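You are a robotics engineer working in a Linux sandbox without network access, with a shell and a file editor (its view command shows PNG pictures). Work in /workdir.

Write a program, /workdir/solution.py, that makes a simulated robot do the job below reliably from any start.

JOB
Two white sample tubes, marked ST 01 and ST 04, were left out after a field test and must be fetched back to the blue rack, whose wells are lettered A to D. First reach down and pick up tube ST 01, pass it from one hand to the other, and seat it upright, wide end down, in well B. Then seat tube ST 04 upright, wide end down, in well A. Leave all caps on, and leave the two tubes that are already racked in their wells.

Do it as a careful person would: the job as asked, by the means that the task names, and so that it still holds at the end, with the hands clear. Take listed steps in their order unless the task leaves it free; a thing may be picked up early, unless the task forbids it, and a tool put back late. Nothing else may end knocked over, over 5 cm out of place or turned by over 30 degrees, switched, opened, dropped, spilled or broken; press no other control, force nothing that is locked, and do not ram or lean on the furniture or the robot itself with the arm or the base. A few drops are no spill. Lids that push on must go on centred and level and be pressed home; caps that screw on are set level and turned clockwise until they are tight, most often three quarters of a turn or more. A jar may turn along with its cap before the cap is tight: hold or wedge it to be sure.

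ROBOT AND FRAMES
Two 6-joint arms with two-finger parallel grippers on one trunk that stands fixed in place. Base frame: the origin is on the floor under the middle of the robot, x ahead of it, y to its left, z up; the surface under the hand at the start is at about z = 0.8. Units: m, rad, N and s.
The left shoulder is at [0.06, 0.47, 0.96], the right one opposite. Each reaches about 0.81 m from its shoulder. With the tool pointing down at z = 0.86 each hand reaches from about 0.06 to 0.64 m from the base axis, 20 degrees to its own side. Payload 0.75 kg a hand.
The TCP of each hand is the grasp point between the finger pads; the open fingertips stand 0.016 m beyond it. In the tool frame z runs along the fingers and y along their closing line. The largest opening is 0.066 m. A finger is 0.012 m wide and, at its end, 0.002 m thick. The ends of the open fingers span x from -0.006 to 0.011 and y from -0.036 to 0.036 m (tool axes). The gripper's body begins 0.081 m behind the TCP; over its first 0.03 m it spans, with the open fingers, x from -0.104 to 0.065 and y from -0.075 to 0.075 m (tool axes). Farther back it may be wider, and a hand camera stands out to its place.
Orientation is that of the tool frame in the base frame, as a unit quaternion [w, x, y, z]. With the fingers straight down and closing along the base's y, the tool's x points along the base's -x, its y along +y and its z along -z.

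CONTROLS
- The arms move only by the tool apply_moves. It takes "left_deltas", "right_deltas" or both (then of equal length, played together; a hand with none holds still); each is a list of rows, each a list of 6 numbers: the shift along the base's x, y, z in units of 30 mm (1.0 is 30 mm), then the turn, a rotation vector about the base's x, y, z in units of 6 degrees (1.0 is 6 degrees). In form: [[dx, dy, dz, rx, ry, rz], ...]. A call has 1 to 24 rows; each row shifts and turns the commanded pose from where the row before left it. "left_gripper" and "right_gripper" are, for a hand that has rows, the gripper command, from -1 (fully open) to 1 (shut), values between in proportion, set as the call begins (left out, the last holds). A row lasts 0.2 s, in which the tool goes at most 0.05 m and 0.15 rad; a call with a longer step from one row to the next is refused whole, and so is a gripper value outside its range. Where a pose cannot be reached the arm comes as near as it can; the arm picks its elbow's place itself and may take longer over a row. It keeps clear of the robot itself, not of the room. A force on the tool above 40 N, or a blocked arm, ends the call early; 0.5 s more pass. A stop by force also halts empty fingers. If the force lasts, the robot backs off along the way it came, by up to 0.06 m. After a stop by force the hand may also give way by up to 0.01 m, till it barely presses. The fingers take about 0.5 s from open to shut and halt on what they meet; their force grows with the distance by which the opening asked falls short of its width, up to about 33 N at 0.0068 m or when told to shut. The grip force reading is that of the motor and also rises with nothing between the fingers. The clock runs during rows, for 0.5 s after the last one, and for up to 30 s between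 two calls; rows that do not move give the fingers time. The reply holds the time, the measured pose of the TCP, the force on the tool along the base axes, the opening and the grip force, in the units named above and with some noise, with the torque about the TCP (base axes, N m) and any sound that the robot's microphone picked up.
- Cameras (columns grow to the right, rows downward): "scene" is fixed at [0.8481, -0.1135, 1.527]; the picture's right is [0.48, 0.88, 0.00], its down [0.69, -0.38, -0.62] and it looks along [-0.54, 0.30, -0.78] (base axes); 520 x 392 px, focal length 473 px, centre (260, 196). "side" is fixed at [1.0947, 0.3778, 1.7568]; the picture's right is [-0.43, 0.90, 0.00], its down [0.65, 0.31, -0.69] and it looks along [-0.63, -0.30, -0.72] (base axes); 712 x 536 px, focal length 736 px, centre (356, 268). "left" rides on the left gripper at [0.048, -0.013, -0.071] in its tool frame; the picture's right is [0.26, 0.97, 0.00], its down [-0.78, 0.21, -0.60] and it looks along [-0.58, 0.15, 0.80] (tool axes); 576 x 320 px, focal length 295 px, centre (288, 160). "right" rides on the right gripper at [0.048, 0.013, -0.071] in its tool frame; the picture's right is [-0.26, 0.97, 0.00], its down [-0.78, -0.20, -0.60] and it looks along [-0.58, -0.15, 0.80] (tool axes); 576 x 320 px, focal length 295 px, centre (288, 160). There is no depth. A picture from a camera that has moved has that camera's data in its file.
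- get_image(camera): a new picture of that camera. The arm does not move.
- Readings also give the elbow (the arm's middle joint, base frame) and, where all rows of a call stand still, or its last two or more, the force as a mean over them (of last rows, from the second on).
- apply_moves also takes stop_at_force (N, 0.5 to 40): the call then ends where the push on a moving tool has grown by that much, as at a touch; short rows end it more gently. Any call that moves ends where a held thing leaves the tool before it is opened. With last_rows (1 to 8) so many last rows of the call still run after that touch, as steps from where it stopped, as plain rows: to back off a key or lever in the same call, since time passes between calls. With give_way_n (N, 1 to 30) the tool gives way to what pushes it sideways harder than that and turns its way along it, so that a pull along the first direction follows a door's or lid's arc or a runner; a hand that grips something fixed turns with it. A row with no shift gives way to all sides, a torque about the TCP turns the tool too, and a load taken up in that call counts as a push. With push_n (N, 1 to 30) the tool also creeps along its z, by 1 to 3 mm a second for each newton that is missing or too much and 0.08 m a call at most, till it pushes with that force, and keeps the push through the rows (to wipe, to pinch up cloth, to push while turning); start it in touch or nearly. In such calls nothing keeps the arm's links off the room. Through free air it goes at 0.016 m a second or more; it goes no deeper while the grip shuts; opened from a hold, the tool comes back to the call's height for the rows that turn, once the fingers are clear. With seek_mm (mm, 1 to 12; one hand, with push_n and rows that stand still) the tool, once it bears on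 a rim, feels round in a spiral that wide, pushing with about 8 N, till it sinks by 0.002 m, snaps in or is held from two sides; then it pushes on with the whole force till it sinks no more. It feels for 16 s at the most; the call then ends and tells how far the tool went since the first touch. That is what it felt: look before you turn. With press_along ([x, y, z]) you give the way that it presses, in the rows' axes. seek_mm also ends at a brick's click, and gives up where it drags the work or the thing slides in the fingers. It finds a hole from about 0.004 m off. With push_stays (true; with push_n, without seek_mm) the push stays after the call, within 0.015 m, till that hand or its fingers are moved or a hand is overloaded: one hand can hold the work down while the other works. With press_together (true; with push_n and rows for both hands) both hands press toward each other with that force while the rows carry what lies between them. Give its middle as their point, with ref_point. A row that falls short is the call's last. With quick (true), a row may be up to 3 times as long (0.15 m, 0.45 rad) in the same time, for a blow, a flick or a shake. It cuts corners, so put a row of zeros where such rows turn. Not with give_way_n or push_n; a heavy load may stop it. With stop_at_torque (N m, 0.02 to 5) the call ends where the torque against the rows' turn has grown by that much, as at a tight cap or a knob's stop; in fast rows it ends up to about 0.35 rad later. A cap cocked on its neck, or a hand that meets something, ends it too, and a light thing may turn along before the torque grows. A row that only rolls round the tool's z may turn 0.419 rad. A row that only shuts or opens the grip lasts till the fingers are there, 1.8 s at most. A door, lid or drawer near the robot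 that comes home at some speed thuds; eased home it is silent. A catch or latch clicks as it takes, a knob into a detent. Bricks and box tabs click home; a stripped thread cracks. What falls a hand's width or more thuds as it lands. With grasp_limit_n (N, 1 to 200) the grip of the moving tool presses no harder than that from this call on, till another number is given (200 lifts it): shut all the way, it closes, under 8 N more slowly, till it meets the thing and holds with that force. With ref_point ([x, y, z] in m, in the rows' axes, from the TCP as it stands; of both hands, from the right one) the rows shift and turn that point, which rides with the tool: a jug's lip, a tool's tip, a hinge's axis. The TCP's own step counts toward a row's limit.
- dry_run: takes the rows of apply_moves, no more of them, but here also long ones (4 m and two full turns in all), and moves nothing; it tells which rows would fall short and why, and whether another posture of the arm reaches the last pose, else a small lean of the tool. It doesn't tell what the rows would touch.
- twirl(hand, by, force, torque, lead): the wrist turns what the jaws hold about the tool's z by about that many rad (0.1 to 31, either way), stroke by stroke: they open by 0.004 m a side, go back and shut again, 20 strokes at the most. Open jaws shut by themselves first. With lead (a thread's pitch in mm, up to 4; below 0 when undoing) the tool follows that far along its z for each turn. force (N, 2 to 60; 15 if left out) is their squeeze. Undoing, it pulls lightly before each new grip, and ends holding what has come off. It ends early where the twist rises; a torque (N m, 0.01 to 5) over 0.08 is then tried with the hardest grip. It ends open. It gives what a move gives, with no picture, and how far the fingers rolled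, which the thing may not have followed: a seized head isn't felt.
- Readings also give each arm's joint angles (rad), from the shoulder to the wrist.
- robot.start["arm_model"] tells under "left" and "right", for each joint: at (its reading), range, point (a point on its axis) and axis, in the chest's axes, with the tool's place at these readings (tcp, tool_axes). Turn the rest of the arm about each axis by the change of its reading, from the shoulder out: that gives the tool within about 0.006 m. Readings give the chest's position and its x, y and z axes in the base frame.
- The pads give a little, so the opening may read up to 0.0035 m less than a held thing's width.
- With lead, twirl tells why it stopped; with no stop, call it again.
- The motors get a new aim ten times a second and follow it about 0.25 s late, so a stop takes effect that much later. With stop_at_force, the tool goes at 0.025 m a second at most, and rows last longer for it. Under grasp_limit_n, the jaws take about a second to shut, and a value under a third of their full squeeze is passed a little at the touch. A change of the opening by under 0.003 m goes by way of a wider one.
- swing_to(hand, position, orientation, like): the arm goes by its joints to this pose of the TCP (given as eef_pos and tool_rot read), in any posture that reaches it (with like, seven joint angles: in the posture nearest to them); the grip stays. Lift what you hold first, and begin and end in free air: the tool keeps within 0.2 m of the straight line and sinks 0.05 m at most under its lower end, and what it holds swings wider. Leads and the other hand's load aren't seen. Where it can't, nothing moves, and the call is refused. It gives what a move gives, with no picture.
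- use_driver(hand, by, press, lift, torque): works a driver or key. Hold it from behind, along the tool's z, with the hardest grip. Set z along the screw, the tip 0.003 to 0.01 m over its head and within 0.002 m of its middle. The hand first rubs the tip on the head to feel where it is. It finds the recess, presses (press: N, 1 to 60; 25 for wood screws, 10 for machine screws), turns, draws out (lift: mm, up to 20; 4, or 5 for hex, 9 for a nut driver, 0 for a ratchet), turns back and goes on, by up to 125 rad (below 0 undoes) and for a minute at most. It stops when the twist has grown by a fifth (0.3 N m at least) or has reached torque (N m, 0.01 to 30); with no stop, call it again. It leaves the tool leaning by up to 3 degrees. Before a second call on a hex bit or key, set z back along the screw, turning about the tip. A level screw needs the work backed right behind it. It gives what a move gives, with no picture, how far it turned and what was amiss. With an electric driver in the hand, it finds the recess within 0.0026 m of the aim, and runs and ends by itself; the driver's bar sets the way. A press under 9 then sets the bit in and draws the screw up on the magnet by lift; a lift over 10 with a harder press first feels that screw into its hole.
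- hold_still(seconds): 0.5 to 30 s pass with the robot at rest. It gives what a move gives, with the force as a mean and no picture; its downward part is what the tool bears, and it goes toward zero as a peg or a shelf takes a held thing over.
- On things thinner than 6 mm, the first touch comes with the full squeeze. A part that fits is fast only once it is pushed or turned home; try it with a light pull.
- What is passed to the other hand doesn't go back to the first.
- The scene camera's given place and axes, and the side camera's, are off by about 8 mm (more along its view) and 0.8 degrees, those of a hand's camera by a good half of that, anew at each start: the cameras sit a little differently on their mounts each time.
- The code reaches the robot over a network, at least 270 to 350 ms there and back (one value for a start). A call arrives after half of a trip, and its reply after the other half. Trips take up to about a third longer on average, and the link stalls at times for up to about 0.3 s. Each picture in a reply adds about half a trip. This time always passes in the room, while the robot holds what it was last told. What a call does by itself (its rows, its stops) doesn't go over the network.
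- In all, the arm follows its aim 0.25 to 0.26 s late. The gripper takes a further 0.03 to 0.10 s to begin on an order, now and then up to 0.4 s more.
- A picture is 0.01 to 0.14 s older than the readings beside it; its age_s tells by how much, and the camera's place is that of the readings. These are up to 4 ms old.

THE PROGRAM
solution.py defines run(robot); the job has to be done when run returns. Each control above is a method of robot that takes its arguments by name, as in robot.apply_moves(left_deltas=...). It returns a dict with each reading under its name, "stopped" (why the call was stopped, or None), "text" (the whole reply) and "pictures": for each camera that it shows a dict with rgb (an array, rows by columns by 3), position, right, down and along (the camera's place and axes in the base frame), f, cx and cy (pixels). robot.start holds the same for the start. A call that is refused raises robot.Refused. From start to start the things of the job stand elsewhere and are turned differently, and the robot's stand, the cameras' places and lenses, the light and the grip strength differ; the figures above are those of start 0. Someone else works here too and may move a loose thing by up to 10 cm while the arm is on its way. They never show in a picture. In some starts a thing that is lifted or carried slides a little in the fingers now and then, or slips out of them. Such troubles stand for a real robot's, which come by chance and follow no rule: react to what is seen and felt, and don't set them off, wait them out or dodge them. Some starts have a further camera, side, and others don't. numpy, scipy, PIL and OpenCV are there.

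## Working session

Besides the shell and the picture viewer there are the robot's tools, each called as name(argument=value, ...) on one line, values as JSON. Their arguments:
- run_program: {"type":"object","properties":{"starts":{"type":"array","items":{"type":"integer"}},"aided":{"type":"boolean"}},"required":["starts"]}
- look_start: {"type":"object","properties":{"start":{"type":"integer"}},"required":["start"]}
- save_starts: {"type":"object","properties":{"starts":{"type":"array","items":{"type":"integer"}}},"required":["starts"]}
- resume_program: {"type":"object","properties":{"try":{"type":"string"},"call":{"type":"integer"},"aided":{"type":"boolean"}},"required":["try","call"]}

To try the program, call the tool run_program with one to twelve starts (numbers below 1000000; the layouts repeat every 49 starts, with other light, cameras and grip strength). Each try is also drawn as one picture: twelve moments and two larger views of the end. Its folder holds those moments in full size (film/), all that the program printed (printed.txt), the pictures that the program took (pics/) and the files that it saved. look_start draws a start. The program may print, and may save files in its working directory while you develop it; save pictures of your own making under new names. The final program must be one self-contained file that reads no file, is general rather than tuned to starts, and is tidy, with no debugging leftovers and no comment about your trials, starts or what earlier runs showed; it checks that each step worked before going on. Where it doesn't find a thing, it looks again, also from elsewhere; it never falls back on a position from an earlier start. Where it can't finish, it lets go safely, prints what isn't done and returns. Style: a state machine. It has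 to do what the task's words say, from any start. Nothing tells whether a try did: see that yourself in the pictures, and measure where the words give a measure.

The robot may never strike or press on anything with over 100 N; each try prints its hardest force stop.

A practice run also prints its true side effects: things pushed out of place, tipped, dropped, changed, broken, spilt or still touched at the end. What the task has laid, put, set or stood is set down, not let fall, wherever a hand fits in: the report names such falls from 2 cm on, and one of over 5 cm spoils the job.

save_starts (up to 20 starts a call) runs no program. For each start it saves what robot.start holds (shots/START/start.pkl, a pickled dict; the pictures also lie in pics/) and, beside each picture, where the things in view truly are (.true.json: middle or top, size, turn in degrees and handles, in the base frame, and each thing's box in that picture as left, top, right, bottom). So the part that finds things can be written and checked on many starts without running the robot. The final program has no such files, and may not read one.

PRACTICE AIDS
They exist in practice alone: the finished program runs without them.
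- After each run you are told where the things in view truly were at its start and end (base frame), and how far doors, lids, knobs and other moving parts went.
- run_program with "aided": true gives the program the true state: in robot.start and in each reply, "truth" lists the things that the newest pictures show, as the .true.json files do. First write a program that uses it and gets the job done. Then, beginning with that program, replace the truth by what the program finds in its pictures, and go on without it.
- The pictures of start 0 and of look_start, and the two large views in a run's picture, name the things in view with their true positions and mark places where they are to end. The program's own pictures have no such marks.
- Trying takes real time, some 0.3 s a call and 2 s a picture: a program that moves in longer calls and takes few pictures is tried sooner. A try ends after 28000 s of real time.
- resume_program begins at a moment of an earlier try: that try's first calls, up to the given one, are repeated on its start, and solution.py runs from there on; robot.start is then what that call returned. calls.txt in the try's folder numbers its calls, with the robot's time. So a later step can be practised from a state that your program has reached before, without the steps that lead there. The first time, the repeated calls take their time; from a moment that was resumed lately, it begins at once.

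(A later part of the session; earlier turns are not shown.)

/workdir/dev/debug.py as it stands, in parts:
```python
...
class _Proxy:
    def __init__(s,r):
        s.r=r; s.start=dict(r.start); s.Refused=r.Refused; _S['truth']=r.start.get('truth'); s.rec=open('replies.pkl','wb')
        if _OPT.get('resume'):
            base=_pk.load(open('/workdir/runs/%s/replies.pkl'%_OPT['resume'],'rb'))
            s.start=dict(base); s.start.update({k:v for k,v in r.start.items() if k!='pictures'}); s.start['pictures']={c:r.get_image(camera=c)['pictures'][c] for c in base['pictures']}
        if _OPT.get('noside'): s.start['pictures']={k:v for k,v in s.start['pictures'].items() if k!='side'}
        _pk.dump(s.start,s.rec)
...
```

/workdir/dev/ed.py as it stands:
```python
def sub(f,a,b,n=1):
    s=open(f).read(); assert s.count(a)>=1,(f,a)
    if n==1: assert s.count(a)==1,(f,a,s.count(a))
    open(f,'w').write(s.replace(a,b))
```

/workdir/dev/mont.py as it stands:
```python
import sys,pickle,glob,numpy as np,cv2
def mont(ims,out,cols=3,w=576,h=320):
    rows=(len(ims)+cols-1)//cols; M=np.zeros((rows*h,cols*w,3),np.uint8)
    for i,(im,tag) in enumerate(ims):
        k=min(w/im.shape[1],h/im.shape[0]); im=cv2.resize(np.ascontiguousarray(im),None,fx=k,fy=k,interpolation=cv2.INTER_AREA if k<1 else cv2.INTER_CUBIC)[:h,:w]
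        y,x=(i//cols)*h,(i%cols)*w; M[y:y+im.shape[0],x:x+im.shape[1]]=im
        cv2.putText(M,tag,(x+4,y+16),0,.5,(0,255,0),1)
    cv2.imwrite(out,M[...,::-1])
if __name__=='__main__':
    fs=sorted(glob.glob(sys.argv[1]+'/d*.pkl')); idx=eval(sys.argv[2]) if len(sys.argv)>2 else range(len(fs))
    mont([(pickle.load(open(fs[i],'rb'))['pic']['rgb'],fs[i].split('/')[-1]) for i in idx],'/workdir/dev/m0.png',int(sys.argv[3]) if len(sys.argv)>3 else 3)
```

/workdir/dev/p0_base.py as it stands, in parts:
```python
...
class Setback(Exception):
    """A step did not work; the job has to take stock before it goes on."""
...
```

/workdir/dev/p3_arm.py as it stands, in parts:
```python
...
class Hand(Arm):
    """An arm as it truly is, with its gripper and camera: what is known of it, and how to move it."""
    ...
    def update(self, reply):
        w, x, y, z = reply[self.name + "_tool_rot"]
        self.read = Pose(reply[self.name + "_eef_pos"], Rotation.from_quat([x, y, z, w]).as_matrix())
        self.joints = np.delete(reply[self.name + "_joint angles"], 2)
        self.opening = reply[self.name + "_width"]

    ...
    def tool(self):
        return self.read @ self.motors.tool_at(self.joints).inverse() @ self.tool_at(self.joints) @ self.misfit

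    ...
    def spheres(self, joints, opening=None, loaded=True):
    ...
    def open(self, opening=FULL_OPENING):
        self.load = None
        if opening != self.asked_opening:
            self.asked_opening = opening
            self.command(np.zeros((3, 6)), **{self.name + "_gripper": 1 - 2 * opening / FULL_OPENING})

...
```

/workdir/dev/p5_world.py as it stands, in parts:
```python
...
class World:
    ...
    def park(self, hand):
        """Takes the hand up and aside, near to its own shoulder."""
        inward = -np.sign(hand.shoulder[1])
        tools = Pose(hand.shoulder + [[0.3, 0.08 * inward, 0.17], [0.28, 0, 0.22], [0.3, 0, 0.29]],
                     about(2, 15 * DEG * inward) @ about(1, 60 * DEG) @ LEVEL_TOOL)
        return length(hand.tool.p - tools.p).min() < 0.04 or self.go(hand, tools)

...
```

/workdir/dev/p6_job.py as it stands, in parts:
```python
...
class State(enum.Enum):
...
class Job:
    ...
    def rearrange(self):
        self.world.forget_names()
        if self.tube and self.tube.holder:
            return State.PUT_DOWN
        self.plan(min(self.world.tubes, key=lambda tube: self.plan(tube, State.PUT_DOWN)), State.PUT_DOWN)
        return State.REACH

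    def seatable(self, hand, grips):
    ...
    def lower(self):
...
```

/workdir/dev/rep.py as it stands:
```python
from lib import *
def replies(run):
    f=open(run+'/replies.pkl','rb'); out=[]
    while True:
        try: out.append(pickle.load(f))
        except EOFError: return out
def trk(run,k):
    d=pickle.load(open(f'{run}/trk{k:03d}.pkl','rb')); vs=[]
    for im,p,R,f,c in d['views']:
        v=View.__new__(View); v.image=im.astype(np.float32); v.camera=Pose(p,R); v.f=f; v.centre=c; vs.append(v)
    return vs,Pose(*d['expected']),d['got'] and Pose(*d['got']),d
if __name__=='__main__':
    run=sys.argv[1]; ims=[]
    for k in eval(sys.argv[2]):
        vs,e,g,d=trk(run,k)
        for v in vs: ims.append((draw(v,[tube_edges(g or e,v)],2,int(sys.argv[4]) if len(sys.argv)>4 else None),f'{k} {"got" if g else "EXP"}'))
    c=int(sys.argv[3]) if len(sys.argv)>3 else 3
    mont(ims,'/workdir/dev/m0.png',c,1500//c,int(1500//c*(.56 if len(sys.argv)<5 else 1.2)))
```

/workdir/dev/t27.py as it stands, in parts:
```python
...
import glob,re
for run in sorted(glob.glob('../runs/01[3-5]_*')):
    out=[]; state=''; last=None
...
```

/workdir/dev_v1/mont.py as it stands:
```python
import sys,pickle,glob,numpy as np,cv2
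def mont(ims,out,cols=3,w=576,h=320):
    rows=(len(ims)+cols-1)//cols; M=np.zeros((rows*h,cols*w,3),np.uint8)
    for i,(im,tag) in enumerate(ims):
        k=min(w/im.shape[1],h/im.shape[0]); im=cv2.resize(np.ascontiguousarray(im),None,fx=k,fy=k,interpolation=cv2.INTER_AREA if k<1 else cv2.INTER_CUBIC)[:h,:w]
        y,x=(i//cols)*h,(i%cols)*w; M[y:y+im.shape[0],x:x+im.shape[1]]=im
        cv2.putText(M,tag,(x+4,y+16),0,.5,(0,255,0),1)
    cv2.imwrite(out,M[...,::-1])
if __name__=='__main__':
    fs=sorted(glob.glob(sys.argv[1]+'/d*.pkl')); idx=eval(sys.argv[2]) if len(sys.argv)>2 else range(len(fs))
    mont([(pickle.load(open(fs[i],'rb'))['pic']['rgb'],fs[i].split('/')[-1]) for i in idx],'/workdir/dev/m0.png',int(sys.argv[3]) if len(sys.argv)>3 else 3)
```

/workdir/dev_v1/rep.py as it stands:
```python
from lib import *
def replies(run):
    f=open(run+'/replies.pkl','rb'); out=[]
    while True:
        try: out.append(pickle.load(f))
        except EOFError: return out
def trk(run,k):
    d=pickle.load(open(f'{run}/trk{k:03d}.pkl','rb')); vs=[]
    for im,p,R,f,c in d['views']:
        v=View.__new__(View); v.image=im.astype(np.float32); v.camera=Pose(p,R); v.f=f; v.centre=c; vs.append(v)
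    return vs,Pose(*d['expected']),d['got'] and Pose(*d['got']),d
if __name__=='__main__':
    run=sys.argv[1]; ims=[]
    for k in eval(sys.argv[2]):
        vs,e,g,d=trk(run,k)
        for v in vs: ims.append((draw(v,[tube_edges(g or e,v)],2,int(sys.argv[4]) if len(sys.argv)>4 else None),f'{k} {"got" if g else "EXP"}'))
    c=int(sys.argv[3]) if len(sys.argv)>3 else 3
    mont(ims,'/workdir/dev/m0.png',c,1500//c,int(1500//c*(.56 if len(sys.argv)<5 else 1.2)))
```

```bash
cd /workdir/dev; cat lib.py | head -30; cat > t49.py <<'E'
# modelled gap between the two arms at each reply
from rep import *
import glob
class R: pass
def gaps(run):
    rs=replies(run); r=R(); r.start=rs[0]
    L,Rr=Hand(r,'left'),Hand(r,'right'); out=[]
    for n,(name,kw,rep) in enumerate(rs[1:],1):
        if name=='get_image': continue
        L.update(rep); Rr.update(rep)
        a=L.spheres(L.joints); b=Rr.spheres(Rr.joints)
        g=cdist(a[:,:3],b[:,:3])-a[:,3:]-b[:,3]; i,j=np.unravel_index(g.argmin(),g.shape)
        out.append((n,rep['t'],g.min(),i,j,'other arm' in rep['text'],np.round(L.tool.p,3),np.round(Rr.tool.p,3)))
    return out
if __name__=='__main__':
    if sys.argv[1]=='one':
        for o in gaps('../runs/'+sys.argv[2]):
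            if o[2]<.05: print(o[0],o[1],'%.3f'%o[2],*o[3:])
    else:
        for run in sorted(glob.glob('../runs/'+sys.argv[2]+'*')):
            o=[x for x in gaps(run) if min(x[3],x[4])>=18 or max(x[3],x[4])>=42]
            m=min(o,key=lambda x:x[2]); print(run[8:],m[0],'%.3f'%m[2],m[3],m[4],sum(x[5] for x in o),end=' | ')
E
python t49.py one 032_start4
```

```text
import glob,pickle,json,os,sys,time
sys.path.insert(0,'/workdir/dev')
for _f in sorted(glob.glob('/workdir/dev/p[0-9]_*.py')): exec(compile(open(_f).read(),_f,'exec'))
from mont import mont
def q2R(q): return Rotation.from_quat([q[1],q[2],q[3],q[0]]).as_matrix()
def start(s): return pickle.load(open(f'/workdir/shots/{s}/start.pkl','rb'))
def truth(s):
    T={}
    for f in glob.glob(f'/workdir/shots/{s}/pics/*.true.json'):
        for t in json.load(open(f))['things']: T[(t['name'],tuple(t.get('centre',t.get('top'))))]=t
    A=[np.array(k[1]) for k in T if k[0]=='rack well A'][0]
    loose=sorted([(np.array(k[1])-[0,0,.095],t['yaw']) for k,t in T.items() if k[0]=='sample tube' and k[1][2]<.9],key=lambda a:-a[0][0])
    return Pose(A-[0,.099,.008]),loose
def draw(view,edgesets,k=2,box=None):
    im=cv2.resize(view.image[...,:3]*(.6+.4*view.image[...,3:]),None,fx=k,fy=k,interpolation=cv2.INTER_CUBIC).clip(0,255).astype(np.uint8).copy(); allp=[]
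    for e in edgesets:
        for p in e.points:
            uv=(view.project(p)+.5)*k-.5
            if np.abs(uv).max()<5000: cv2.polylines(im,[(uv*16).astype(np.int32)],False,(0,255,0),1,cv2.LINE_AA,4); allp.append(uv)
    if box and allp:
        a=np.vstack(allp); lo=np.maximum(a.min(0)-box*k,0).astype(int); hi=(a.max(0)+box*k).astype(int)
        c=im[lo[1]:hi[1],lo[0]:hi[0]]
        if c.size: im=c
    return im
def hand_view(pic,r,h,cal=None):
    """returns view with camera corrected by finger calibration"""
    v=View(pic); tool=Pose(r[h+'_eef_pos'],q2R(r[h+'_tool_rot']))
    if cal is None:
        f=fit_fingers(v,tool,r[h+'_width']); cal=f.pose.inverse()@v.camera; v.ffit=f
    v.camera=tool@cal; v.cal=cal; v.tool=tool
110 200.7 0.046 0 35 False [ 0.302 -0.032  1.065] [ 0.408 -0.058  1.131]
117 209.7 0.034 9 41 False [ 0.301 -0.031  1.067] [ 0.521 -0.073  1.086]
119 212.0 -0.002 9 41 True [ 0.301 -0.031  1.067] [ 0.536 -0.068  1.045]
123 222.0 -0.010 9 41 False [ 0.3   -0.03   1.069] [ 0.54  -0.08   1.028]
124 223.4 -0.010 9 41 False [ 0.3  -0.03  1.07] [ 0.54  -0.081  1.028]
125 224.9 -0.009 9 41 False [ 0.301 -0.03   1.069] [ 0.54  -0.081  1.028]
126 226.4 -0.010 9 41 False [ 0.301 -0.031  1.068] [ 0.541 -0.082  1.028]
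127 227.8 -0.010 9 41 False [ 0.301 -0.03   1.068] [ 0.541 -0.083  1.027]
128 229.2 -0.010 9 41 False [ 0.301 -0.03   1.067] [ 0.54  -0.085  1.026]
132 233.6 -0.009 9 41 False [ 0.302 -0.029  1.064] [ 0.542 -0.085  1.022]
133 235.3 -0.009 9 41 False [ 0.302 -0.029  1.062] [ 0.542 -0.084  1.021]
134 236.9 -0.010 9 41 False [ 0.304 -0.029  1.062] [ 0.543 -0.086  1.021]
135 238.5 -0.009 9 41 False [ 0.305 -0.028  1.061] [ 0.543 -0.087  1.021]
136 240.2 -0.010 9 41 False [ 0.306 -0.027  1.061] [ 0.544 -0.088  1.02 ]
137 241.8 -0.010 9 41 False [ 0.309 -0.025  1.061] [ 0.546 -0.089  1.02 ]
138 243.7 -0.010 9 41 True [ 0.307 -0.021  1.048] [ 0.544 -0.085  1.006]
156 272.2 0.020 9 41 False [ 0.307 -0.022  1.05 ] [ 0.538 -0.066  1.039]
160 282.5 0.015 9 41 False [ 0.308 -0.022  1.05 ] [ 0.538 -0.077  1.021]
164 286.8 0.014 9 41 False [ 0.308 -0.022  1.05 ] [ 0.539 -0.078  1.002]
165 288.2 0.014 9 41 False [ 0.308 -0.022  1.05 ] [ 0.539 -0.078  1.   ]
166 289.7 0.015 9 41 False [ 0.308 -0.022  1.05 ] [ 0.539 -0.079  1.001]
167 291.1 0.014 9 41 False [ 0.308 -0.022  1.05 ] [ 0.54  -0.078  1.003]
171 295.6 0.013 9 41 False [ 0.308 -0.022  1.05 ] [ 0.541 -0.077  0.998]
172 297.0 0.014 9 41 False [ 0.308 -0.022  1.05 ] [ 0.54  -0.078  0.996]
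173 298.6 0.014 9 41 False [ 0.308 -0.022  1.05 ] [ 0.54  -0.078  0.989]
174 300.3 0.016 9 41 False [ 0.308 -0.022  1.05 ] [ 0.539 -0.079  0.983]
178 305.1 0.018 0 42 False [ 0.308 -0.022  1.05 ] [ 0.54  -0.078  0.967]
182 309.3 0.018 0 42 False [ 0.308 -0.022  1.05 ] [ 0.54  -0.078  0.967]
183 310.9 0.018 0 42 False [ 0.308 -0.022  1.05 ] [ 0.54  -0.078  0.966]
184 312.4 0.018 0 42 False [ 0.308 -0.022  1.05 ] [ 0.54  -0.078  0.972]
185 314.4 -0.011 0 41 True [ 0.308 -0.022  1.049] [ 0.506 -0.075  0.982]
186 315.7 -0.016 0 41 True [ 0.307 -0.022  1.051] [ 0.504 -0.077  1.008]
187 317.7 -0.014 0 41 True [ 0.296 -0.027  1.051] [ 0.486 -0.089  1.027]
188 319.0 -0.015 0 41 True [ 0.296 -0.027  1.051] [ 0.486 -0.089  1.026]
189 320.2 -0.015 0 41 True [ 0.296 -0.027  1.051] [ 0.486 -0.089  1.026]
190 321.5 -0.015 0 41 True [ 0.296 -0.027  1.051] [ 0.485 -0.089  1.026]
191 322.5 -0.015 0 41 True [ 0.296 -0.027  1.051] [ 0.485 -0.089  1.026]
192 323.6 -0.015 0 41 True [ 0.295 -0.027  1.051] [ 0.485 -0.089  1.026]
193 324.7 -0.015 0 41 True [ 0.295 -0.027  1.051] [ 0.485 -0.089  1.027]
194 325.8 -0.014 0 41 True [ 0.295 -0.027  1.051] [ 0.485 -0.089  1.027]
195 326.9 -0.015 0 41 True [ 0.295 -0.027  1.051] [ 0.484 -0.089  1.027]
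196 327.9 -0.015 0 41 True [ 0.295 -0.027  1.051] [ 0.484 -0.088  1.027]
197 330.4 0.006 9 35 False [ 0.306 -0.021  1.054] [ 0.467 -0.076  1.092]
198 332.2 0.019 9 35 False [ 0.306 -0.021  1.054] [ 0.475 -0.084  1.107]
199 334.1 0.013 9 35 False [ 0.306 -0.021  1.055] [ 0.475 -0.084  1.093]
200 335.7 0.011 9 35 False [ 0.306 -0.021  1.056] [ 0.477 -0.082  1.085]
201 337.3 0.012 9 35 False [ 0.307 -0.021  1.056] [ 0.475 -0.082  1.097]
202 339.1 0.012 9 35 False [ 0.307 -0.021  1.057] [ 0.475 -0.083  1.087]
203 341.1 0.011 9 35 False [ 0.307 -0.021  1.057] [ 0.475 -0.083  1.088]
```

```bash
cd /workdir/dev; cat > t50.py <<'E'
from t49 import *
import re
res=[]
for run in sorted(glob.glob('../runs/0[123]*')):
    try:
        log=open(run+'/log.txt').read(); st=[(int(m[1]),m[2]) for m in re.finditer(r'#(\d+) == (\w+)',log)]
        if not any(s=='LET_GO' for _,s in st): continue
        o=gaps(run)
    except Exception as e: continue
    d={}
    for x in o:
        s=[s for n,s in st if n<x[0]][-1]
        if s in('GRASP','LET_GO'): s='pass'
        d[s]=min(d.get(s,9),x[2])
    res.append((run[8:],d,len(re.findall(r'route \w+ None',log))))
print(len(res))
for s in ('pass','REACH','PRESENT','HOVER','OBSERVE','ALIGN','LOWER','RELEASE','FINISH','IDENTIFY'):
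    v=sorted((round(d[s]*1000),r) for r,d,_ in res if s in d); print(s,v[:5],'median',v[len(v)//2][0])
print([(r,n) for r,d,n in res if n])
E
python t50.py
```

```text
80
pass [(0, '023_start20'), (6, '011_start18'), (6, '017_start23456'), (6, '029_start14'), (7, '024_start382543')] median 20
REACH [(47, '028_start33'), (50, '011_start18'), (51, '013_start31'), (51, '017_start999999'), (52, '013_start33')] median 74
PRESENT [(154, '032_start14'), (178, '012_start13'), (183, '012_start37'), (192, '025_start884885'), (193, '014_start35')] median 317
HOVER [(-2, '032_start4'), (-1, '024_start761626'), (1, '013_start27'), (2, '021_start9'), (3, '015_start44')] median 58
OBSERVE [(26, '028_start4'), (27, '032_start14'), (31, '027_start30'), (34, '022_start12'), (35, '019_start5')] median 69
ALIGN [(-10, '032_start4'), (39, '013_start29'), (45, '014_start36'), (50, '013_start33'), (50, '017_start102')] median 76
LOWER [(13, '032_start4'), (41, '013_start29'), (46, '014_start36'), (50, '013_start33'), (52, '017_start102')] median 78
RELEASE [(-16, '032_start4'), (44, '013_start29'), (51, '014_start36'), (51, '021_start9'), (56, '019_start5')] median 80
FINISH [(111, '011_start16'), (139, '013_start29'), (140, '019_start10'), (152, '015_start46'), (154, '025_start753902')] median 213
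IDENTIFY [(42, '023_start20'), (48, '017_start5000'), (56, '027_start22'), (58, '025_start21634'), (59, '012_start14')] median 116
[('011_start16', 24), ('011_start17', 1), ('012_start13', 3), ('013_start30', 1), ('013_start31', 1), ('013_start33', 1), ('014_start35', 1), ('015_start44', 1), ('021_start4', 4), ('021_start9', 2), ('022_start11', 4), ('024_start761626', 1), ('024_start874322', 4), ('024_start952034', 1), ('025_start105716', 1), ('025_start884885', 1), ('025_start972870', 5), ('027_start22', 1), ('027_start30', 1), ('031_start4', 4), ('032_start14', 2), ('032_start4', 8)]
```

```bash
cd /workdir; for r in 025_start972870 024_start874322 031_start4 022_start11 021_start4 021_start9 024_start761626 032_start14; do echo $r; grep "==\|route .* None" runs/$r/log.txt | grep -B1 "route" | cut -c1-120; done; cat dev/fake.py
```

```text
025_start972870
  92.4 #59 == HOVER right ST 01
  92.4 #59   route right None cpu 0.0 q [62.7, 34.9, 59.3, -77.6, 63.9, 87.3] p [ 0.512 -0.027  1.108]
  92.4 #59   route right None cpu 0.0 q [65.8, 32.2, 64.0, -78.4, 66.4, 90.2] p [ 0.483 -0.025  1.108]
  92.4 #59   route right None cpu 0.0 q [69.0, 30.0, 67.7, -78.8, 69.2, 92.5] p [ 0.453 -0.022  1.108]
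  92.4 #59   route right None cpu 0.0 q [72.4, 28.2, 70.7, -78.9, 72.2, 94.5] p [ 0.423 -0.019  1.108]
  92.4 #59   route right None cpu 0.0 q [60.4, 47.4, 62.9, 94.2, -63.5, -75.4] p [ 0.543 -0.018  0.973]
024_start874322
 106.2 #67 == HOVER right ST 01
 117.1 #75   route right None cpu 0.0 q [55.6, 39.8, 75.7, 94.9, -61.8, -69.4] p [ 0.543 -0.071  0.974]
 117.1 #75   route left None cpu 0.4 q [15.6, -27.2, 108.0, -1.2, 68.5, -0.3] p [0.365 0.389 1.129]
 117.1 #75   route left None cpu 0.4 q [-7.3, -29.4, 99.6, 10.1, 81.2, -21.9] p [0.345 0.469 1.179]
 117.1 #75   route left None cpu 0.2 q [-6.5, -20.1, 77.8, 9.7, 93.3, -18.9] p [0.365 0.469 1.249]
031_start4
 165.3 #106 == HOVER right ST 01
 165.3 #106   route right None cpu 0.0 q [68.7, 32.5, 56.4, -68.7, 86.5, 87.6] p [ 0.421 -0.046  1.115]
 165.3 #106   route right None cpu 0.0 q [65.4, 33.5, 54.7, -68.4, 83.7, 85.7] p [ 0.45  -0.054  1.115]
 165.3 #106   route right None cpu 0.0 q [62.1, 35.0, 52.1, -67.9, 81.1, 83.4] p [ 0.479 -0.063  1.115]
 180.4 #119   route right None cpu 0.0 q [56.6, 45.3, 59.3, -73.0, 69.5, 98.6] p [ 0.537 -0.067  0.98 ]
022_start11
  83.7 #53 == HOVER left ST 01
  83.7 #53   route left None cpu 0.0 q [52.2, 46.4, 32.9, -1.0, 31.2, -2.2] p [ 0.526 -0.111  1.111]
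  83.7 #53   route left None cpu 0.0 q [52.2, 30.4, 61.3, -1.1, 18.8, -2.1] p [ 0.495 -0.071  1.111]
  83.7 #53   route left None cpu 0.0 q [52.2, 39.0, 57.8, -1.2, 13.6, -1.9] p [ 0.513 -0.095  1.051]
  83.7 #53   route left None cpu 0.0 q [51.4, 53.8, 44.8, 1.9, 12.0, -5.2] p [ 0.544 -0.122  0.976]
021_start4
 164.2 #96 == HOVER right ST 01
 164.2 #96   route right None cpu 0.0 q [59.6, 41.2, 43.3, -69.0, 82.9, 81.1] p [ 0.514 -0.066  1.108]
 164.2 #96   route right None cpu 0.0 q [64.8, 38.9, 47.5, -69.8, 87.0, 84.9] p [ 0.467 -0.049  1.108]
 164.2 #96   route right None cpu 0.0 q [61.6, 40.3, 56.4, -71.0, 80.4, 93.4] p [ 0.495 -0.059  1.048]
 164.2 #96   route right None cpu 0.0 q [57.2, 49.1, 54.7, -73.0, 73.9, 98.7] p [ 0.542 -0.064  0.973]
021_start9
 102.2 #59 == HOVER right ST 01
 102.2 #59   route right None cpu 0.0 q [60.0, 38.0, 49.3, -66.7, 82.0, 84.5] p [ 0.5   -0.067  1.112]
 113.8 #65   route right None cpu 0.0 q [57.0, 46.8, 59.4, -72.4, 72.6, 102.1] p [ 0.528 -0.065  0.977]
024_start761626
 112.8 #74 == HOVER right ST 01
 123.5 #81   route right None cpu 0.0 q [55.6, 44.6, 62.8, -74.2, 76.7, 106.9] p [ 0.549 -0.123  0.971]
032_start14
 197.7 #107 == OBSERVE right ST 01
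 197.7 #107   route left None cpu 1.4 q [36.3, 23.2, 65.5, 13.9, 75.3, -42.8] p [0.459 0.126 1.034]
 197.7 #107   route left None cpu 1.5 q [34.8, 24.3, 58.8, 17.8, 86.2, -58.1] p [0.446 0.134 1.059]
# kinematic stand-in: no pictures, perfect perception; checks planning
import os; os.environ['OMP_NUM_THREADS']='1'; os.environ['OPENBLAS_NUM_THREADS']='1'
from lib import *
class Fake:
    class Refused(Exception): pass
    def __init__(s,n):
        s.start=start(n); s.arm={h:Arm(h,s.start) for h in('left','right')}; s.q={h:np.delete(s.start[h+'_joint angles'],2) for h in s.arm}; s.w={h:.066 for h in s.arm}; s.rows=0; s.maxdq=0
    def swing_to(s,hand,position,orientation,like):
        s.q[hand]=np.delete(like,2); s.rows+=8; return s.apply_moves()
    def apply_moves(s,**kw):
        r={'stopped':None,'text':''}
        for h,a in s.arm.items():
            if h+'_gripper' in kw: s.w[h]=max(.014,(1-kw[h+'_gripper'])*.033)
            t=a.tool_at(s.q[h])
            for row in kw.get(h+'_deltas',[]):
                st=np.array(row)*np.repeat([.03,6*DEG],3); assert length(st[:3])<.05 and length(st[3:])<.15,st
                t=t.nudged(st,t.p); q=a.solve(Pose(t.p[None],t.R),s.q[h])[0]; s.rows+=1
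                if not np.isfinite(q).all(): q=a.refine(s.q[h],t,UP)
                s.maxdq=max(s.maxdq,np.abs(q-s.q[h]).max()); s.q[h]=q
            t=a.tool_at(s.q[h]); x,y,z,w=Rotation.from_matrix(t.R).as_quat()
            r.update({h+'_eef_pos':t.p,h+'_tool_rot':[w,x,y,z],h+'_joint angles':np.insert(s.q[h],2,0),h+'_width':s.w[h]})
        return r
class FV:
    camera=Pose()
    def look(s,p): return None,np.ones(len(p),bool)
def lying(x,y,yaw): return tube_pose(np.array([x,y,TABLE_Z+.014]),np.array([np.cos(yaw),np.sin(yaw),-.052]))
def trial(n,change=None,fail=()):
    Hand.shoulder_lead=lambda *a:0
    Hand.touch_down=lambda h: h.glide(h.tool.shifted((TABLE_Z-h.held.p[2])*UP))
    f=Fake(n); j=Job(f); w=j.world; w.rack,loose=truth(n); fail=list(fail)
    for t,(p,_),nm in zip(w.tubes,loose,ORDERS): t.resting=Pose(p); t.name=nm; t.lost=False
    note=change(w) if change else ''
    for t,l in zip(w.racked,'CD'): t.resting=well_pose(w.rack,l); t.lost=False
    out=[]; cnt=[0]; w.unsure=False
    def watch(): cnt[0]+=1
    w.survey=lambda:None; w.watch=watch; w.hand_view=w.glance=lambda h:FV(); w.check_grip=lambda t:None
    def sight(v,t,s,_):
        if s==.003 and fail and fail[0]=='grasp'+'H'*bool(t.holder): fail.pop(0); raise Setback('test')
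        return True
    def meas(t,o,s,_):
        if fail and fail[0]=='in' and t.holder and t.pose.p[2]<.83: fail.pop(0); raise Setback('test')
        return t.pose
    w.tie_to_rack=lambda *a:99; near=[9,9]; up=Hand.update; ap=f.apply_moves
    def ap2(**kw):
        q0=dict(f.q); r=ap(**kw); f.minel=min(f.minel,*(q[2]/DEG for q in f.q.values()))
        for h in w.hands:
            if h.name+'_deltas' in kw:
                for t in w.resting(j.tube):
                    k=int(bool(w.well_holding(t.pose))); near[k]=min(near[k],h.clearance(np.linspace(q0[h.name],f.q[h.name],6),placed(t.pose,TUBE_SPHERES)).min())
        return r
    f.apply_moves=ap2; f.minel=180
    w.sight=sight; w.measure_at_rack=meas
    g=j.grasp
    def grasp():
        r=g(); h=j.hand; s=squared(h.load.inverse()); out.append('%s h%.0f p%.0f q3 %.0f q4 %.0f c%.0f z%.2f'%(h.name[0],s.p[2]*1000,np.arcsin(-s.R[2,2])/DEG,*(h.joints[3:5]/DEG),1000*h.gaps(h.joints[None],w.obstacles(h,j.tube),None,False).min(),h.tool.p[2])); return r
    j.grasp=grasp; rl=j.release
    def release():
        h=j.tube.holder; o=h.other; e=(o.tool@o.mount).p-j.well.p
        out.append('S q3 %.0f q4 %.0f c%.0f st%.2f obs az%.0f el%.0f d%.2f'%(*(h.joints[3:5]/DEG),1000*h.gaps(h.joints[None],w.things(),.04,False).min(),h.stretch(h.tool),np.arctan2(e[1],e[0])/DEG,np.arcsin(unit(e)[2])/DEG,length(e))); return rl()
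    j.release=release
    import io; buf=io.StringIO(); T=time.time()
    with contextlib.redirect_stdout(buf): j.run()
    L=buf.getvalue().strip().split('\n'); L=[l for l in dict.fromkeys(L) if not l.startswith('Both') and not l.endswith('test')]
    print(n,note,'el%.0f'%f.minel,'%.0fs rows %d w%d dq %.2f fs%d near %.0f %.0f'%(time.time()-T,f.rows,cnt[0],f.maxdq,j.fresh_starts,near[0]*1000,near[1]*1000),' | '.join(out),L or '',flush=True)
if __name__=='__main__':
    for n in eval(sys.argv[1]): trial(n)
```

```bash
cd /workdir/dev; cp p6_job.py old/p6_job_032.py; python - <<'E'
from ed import sub
sub('p6_job.py',"""            return State.PUT_DOWN
        halts =""","""            return State.PUT_DOWN
        if not world.park(hand.other):
            raise Setback(f"the {hand.other.name} hand cannot get out of the way")
        halts =""")
sub('fake.py',"        return r\n    f.apply_moves=ap2;","""        if not (j.tube and j.tube.holder and f.state in('grasp','let_go')):
            for u in np.linspace(0,1,5):
                a,b=(h.spheres(q0[h.name]+u*(f.q[h.name]-q0[h.name])) for h in w.hands); g=(cdist(a[:,:3],b[:,:3])-a[:,3:]-b[:,3]).min()
                if g<f.arms[0]: f.arms=g,f.state
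        return r
    f.arms=9,''; f.state=''
    def mk(nm):
        g=getattr(j,nm)
        def k(): f.state=nm; return g()
        setattr(j,nm,k)
    [mk(s.name.lower()) for s in State if s is not State.DONE]
    f.apply_moves=ap2;""")
sub('fake.py',"print(n,note,","print(n,note,'arms %.0f %s'%(f.arms[0]*1000,f.arms[1]),")
E
(python fake.py 'range(0,25)' > f0.txt &  python fake.py 'range(25,49)' > f1.txt; wait); cat f0.txt f1.txt | awk '{printf "%s:%s%s %s %s,%s | ", $1,$3,substr($4,1,3),$12,$14,$15}'; echo; grep -h "\[" f0.txt f1.txt | cut -c1-20,200-
```

```text
0:59rea fs0 38,20 | 1:56ali fs0 47,20 | 2:55rea fs0 43,19 | 3:60rea fs0 46,20 | 4:63obs fs0 77,20 | 5:45ali fs0 41,20 | 6:56rea fs0 34,18 | 7:63rea fs0 40,19 | 8:59ali fs0 54,20 | 9:58ali fs0 53,20 | 10:51rel fs0 40,21 | 11:63rea fs0 48,21 | 12:64rea fs0 61,20 | 13:63hov fs0 31,13 | 14:56rea fs0 28,16 | 15:57rea fs0 45,19 | 16:64rea fs0 25,14 | 17:63rea fs0 41,15 | 18:63rea fs0 52,19 | 19:63rea fs0 51,21 | 20:63rea fs0 39,19 | 21:63rea fs0 53,19 | 22:59hov fs0 51,20 | 23:59rea fs0 57,19 | 24:57rea fs0 51,18 | 25:61obs fs0 50,20 | 26:52ali fs0 45,20 | 27:59ali fs0 57,19 | 28:55obs fs0 49,16 | 29:63rea fs0 57,21 | 30:63rea fs0 44,20 | 31:63rea fs0 57,21 | 32:63rea fs0 48,20 | 33:62rea fs0 52,18 | 34:63rea fs0 51,20 | 35:63obs fs0 46,20 | 36:63rea fs0 43,20 | 37:61low fs0 40,18 | 38:55rea fs0 66,18 | 39:63rea fs0 62,20 | 40:63rea fs0 52,20 | 41:57rea fs0 27,15 | 42:59obs fs0 55,18 | 43:63rea fs0 33,15 | 44:63rea fs0 64,19 | 45:62ali fs0 58,19 | 46:62rea fs0 56,20 | 47:63rea fs0 75,20 | 48:60rel fs0 43,20 | 
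```

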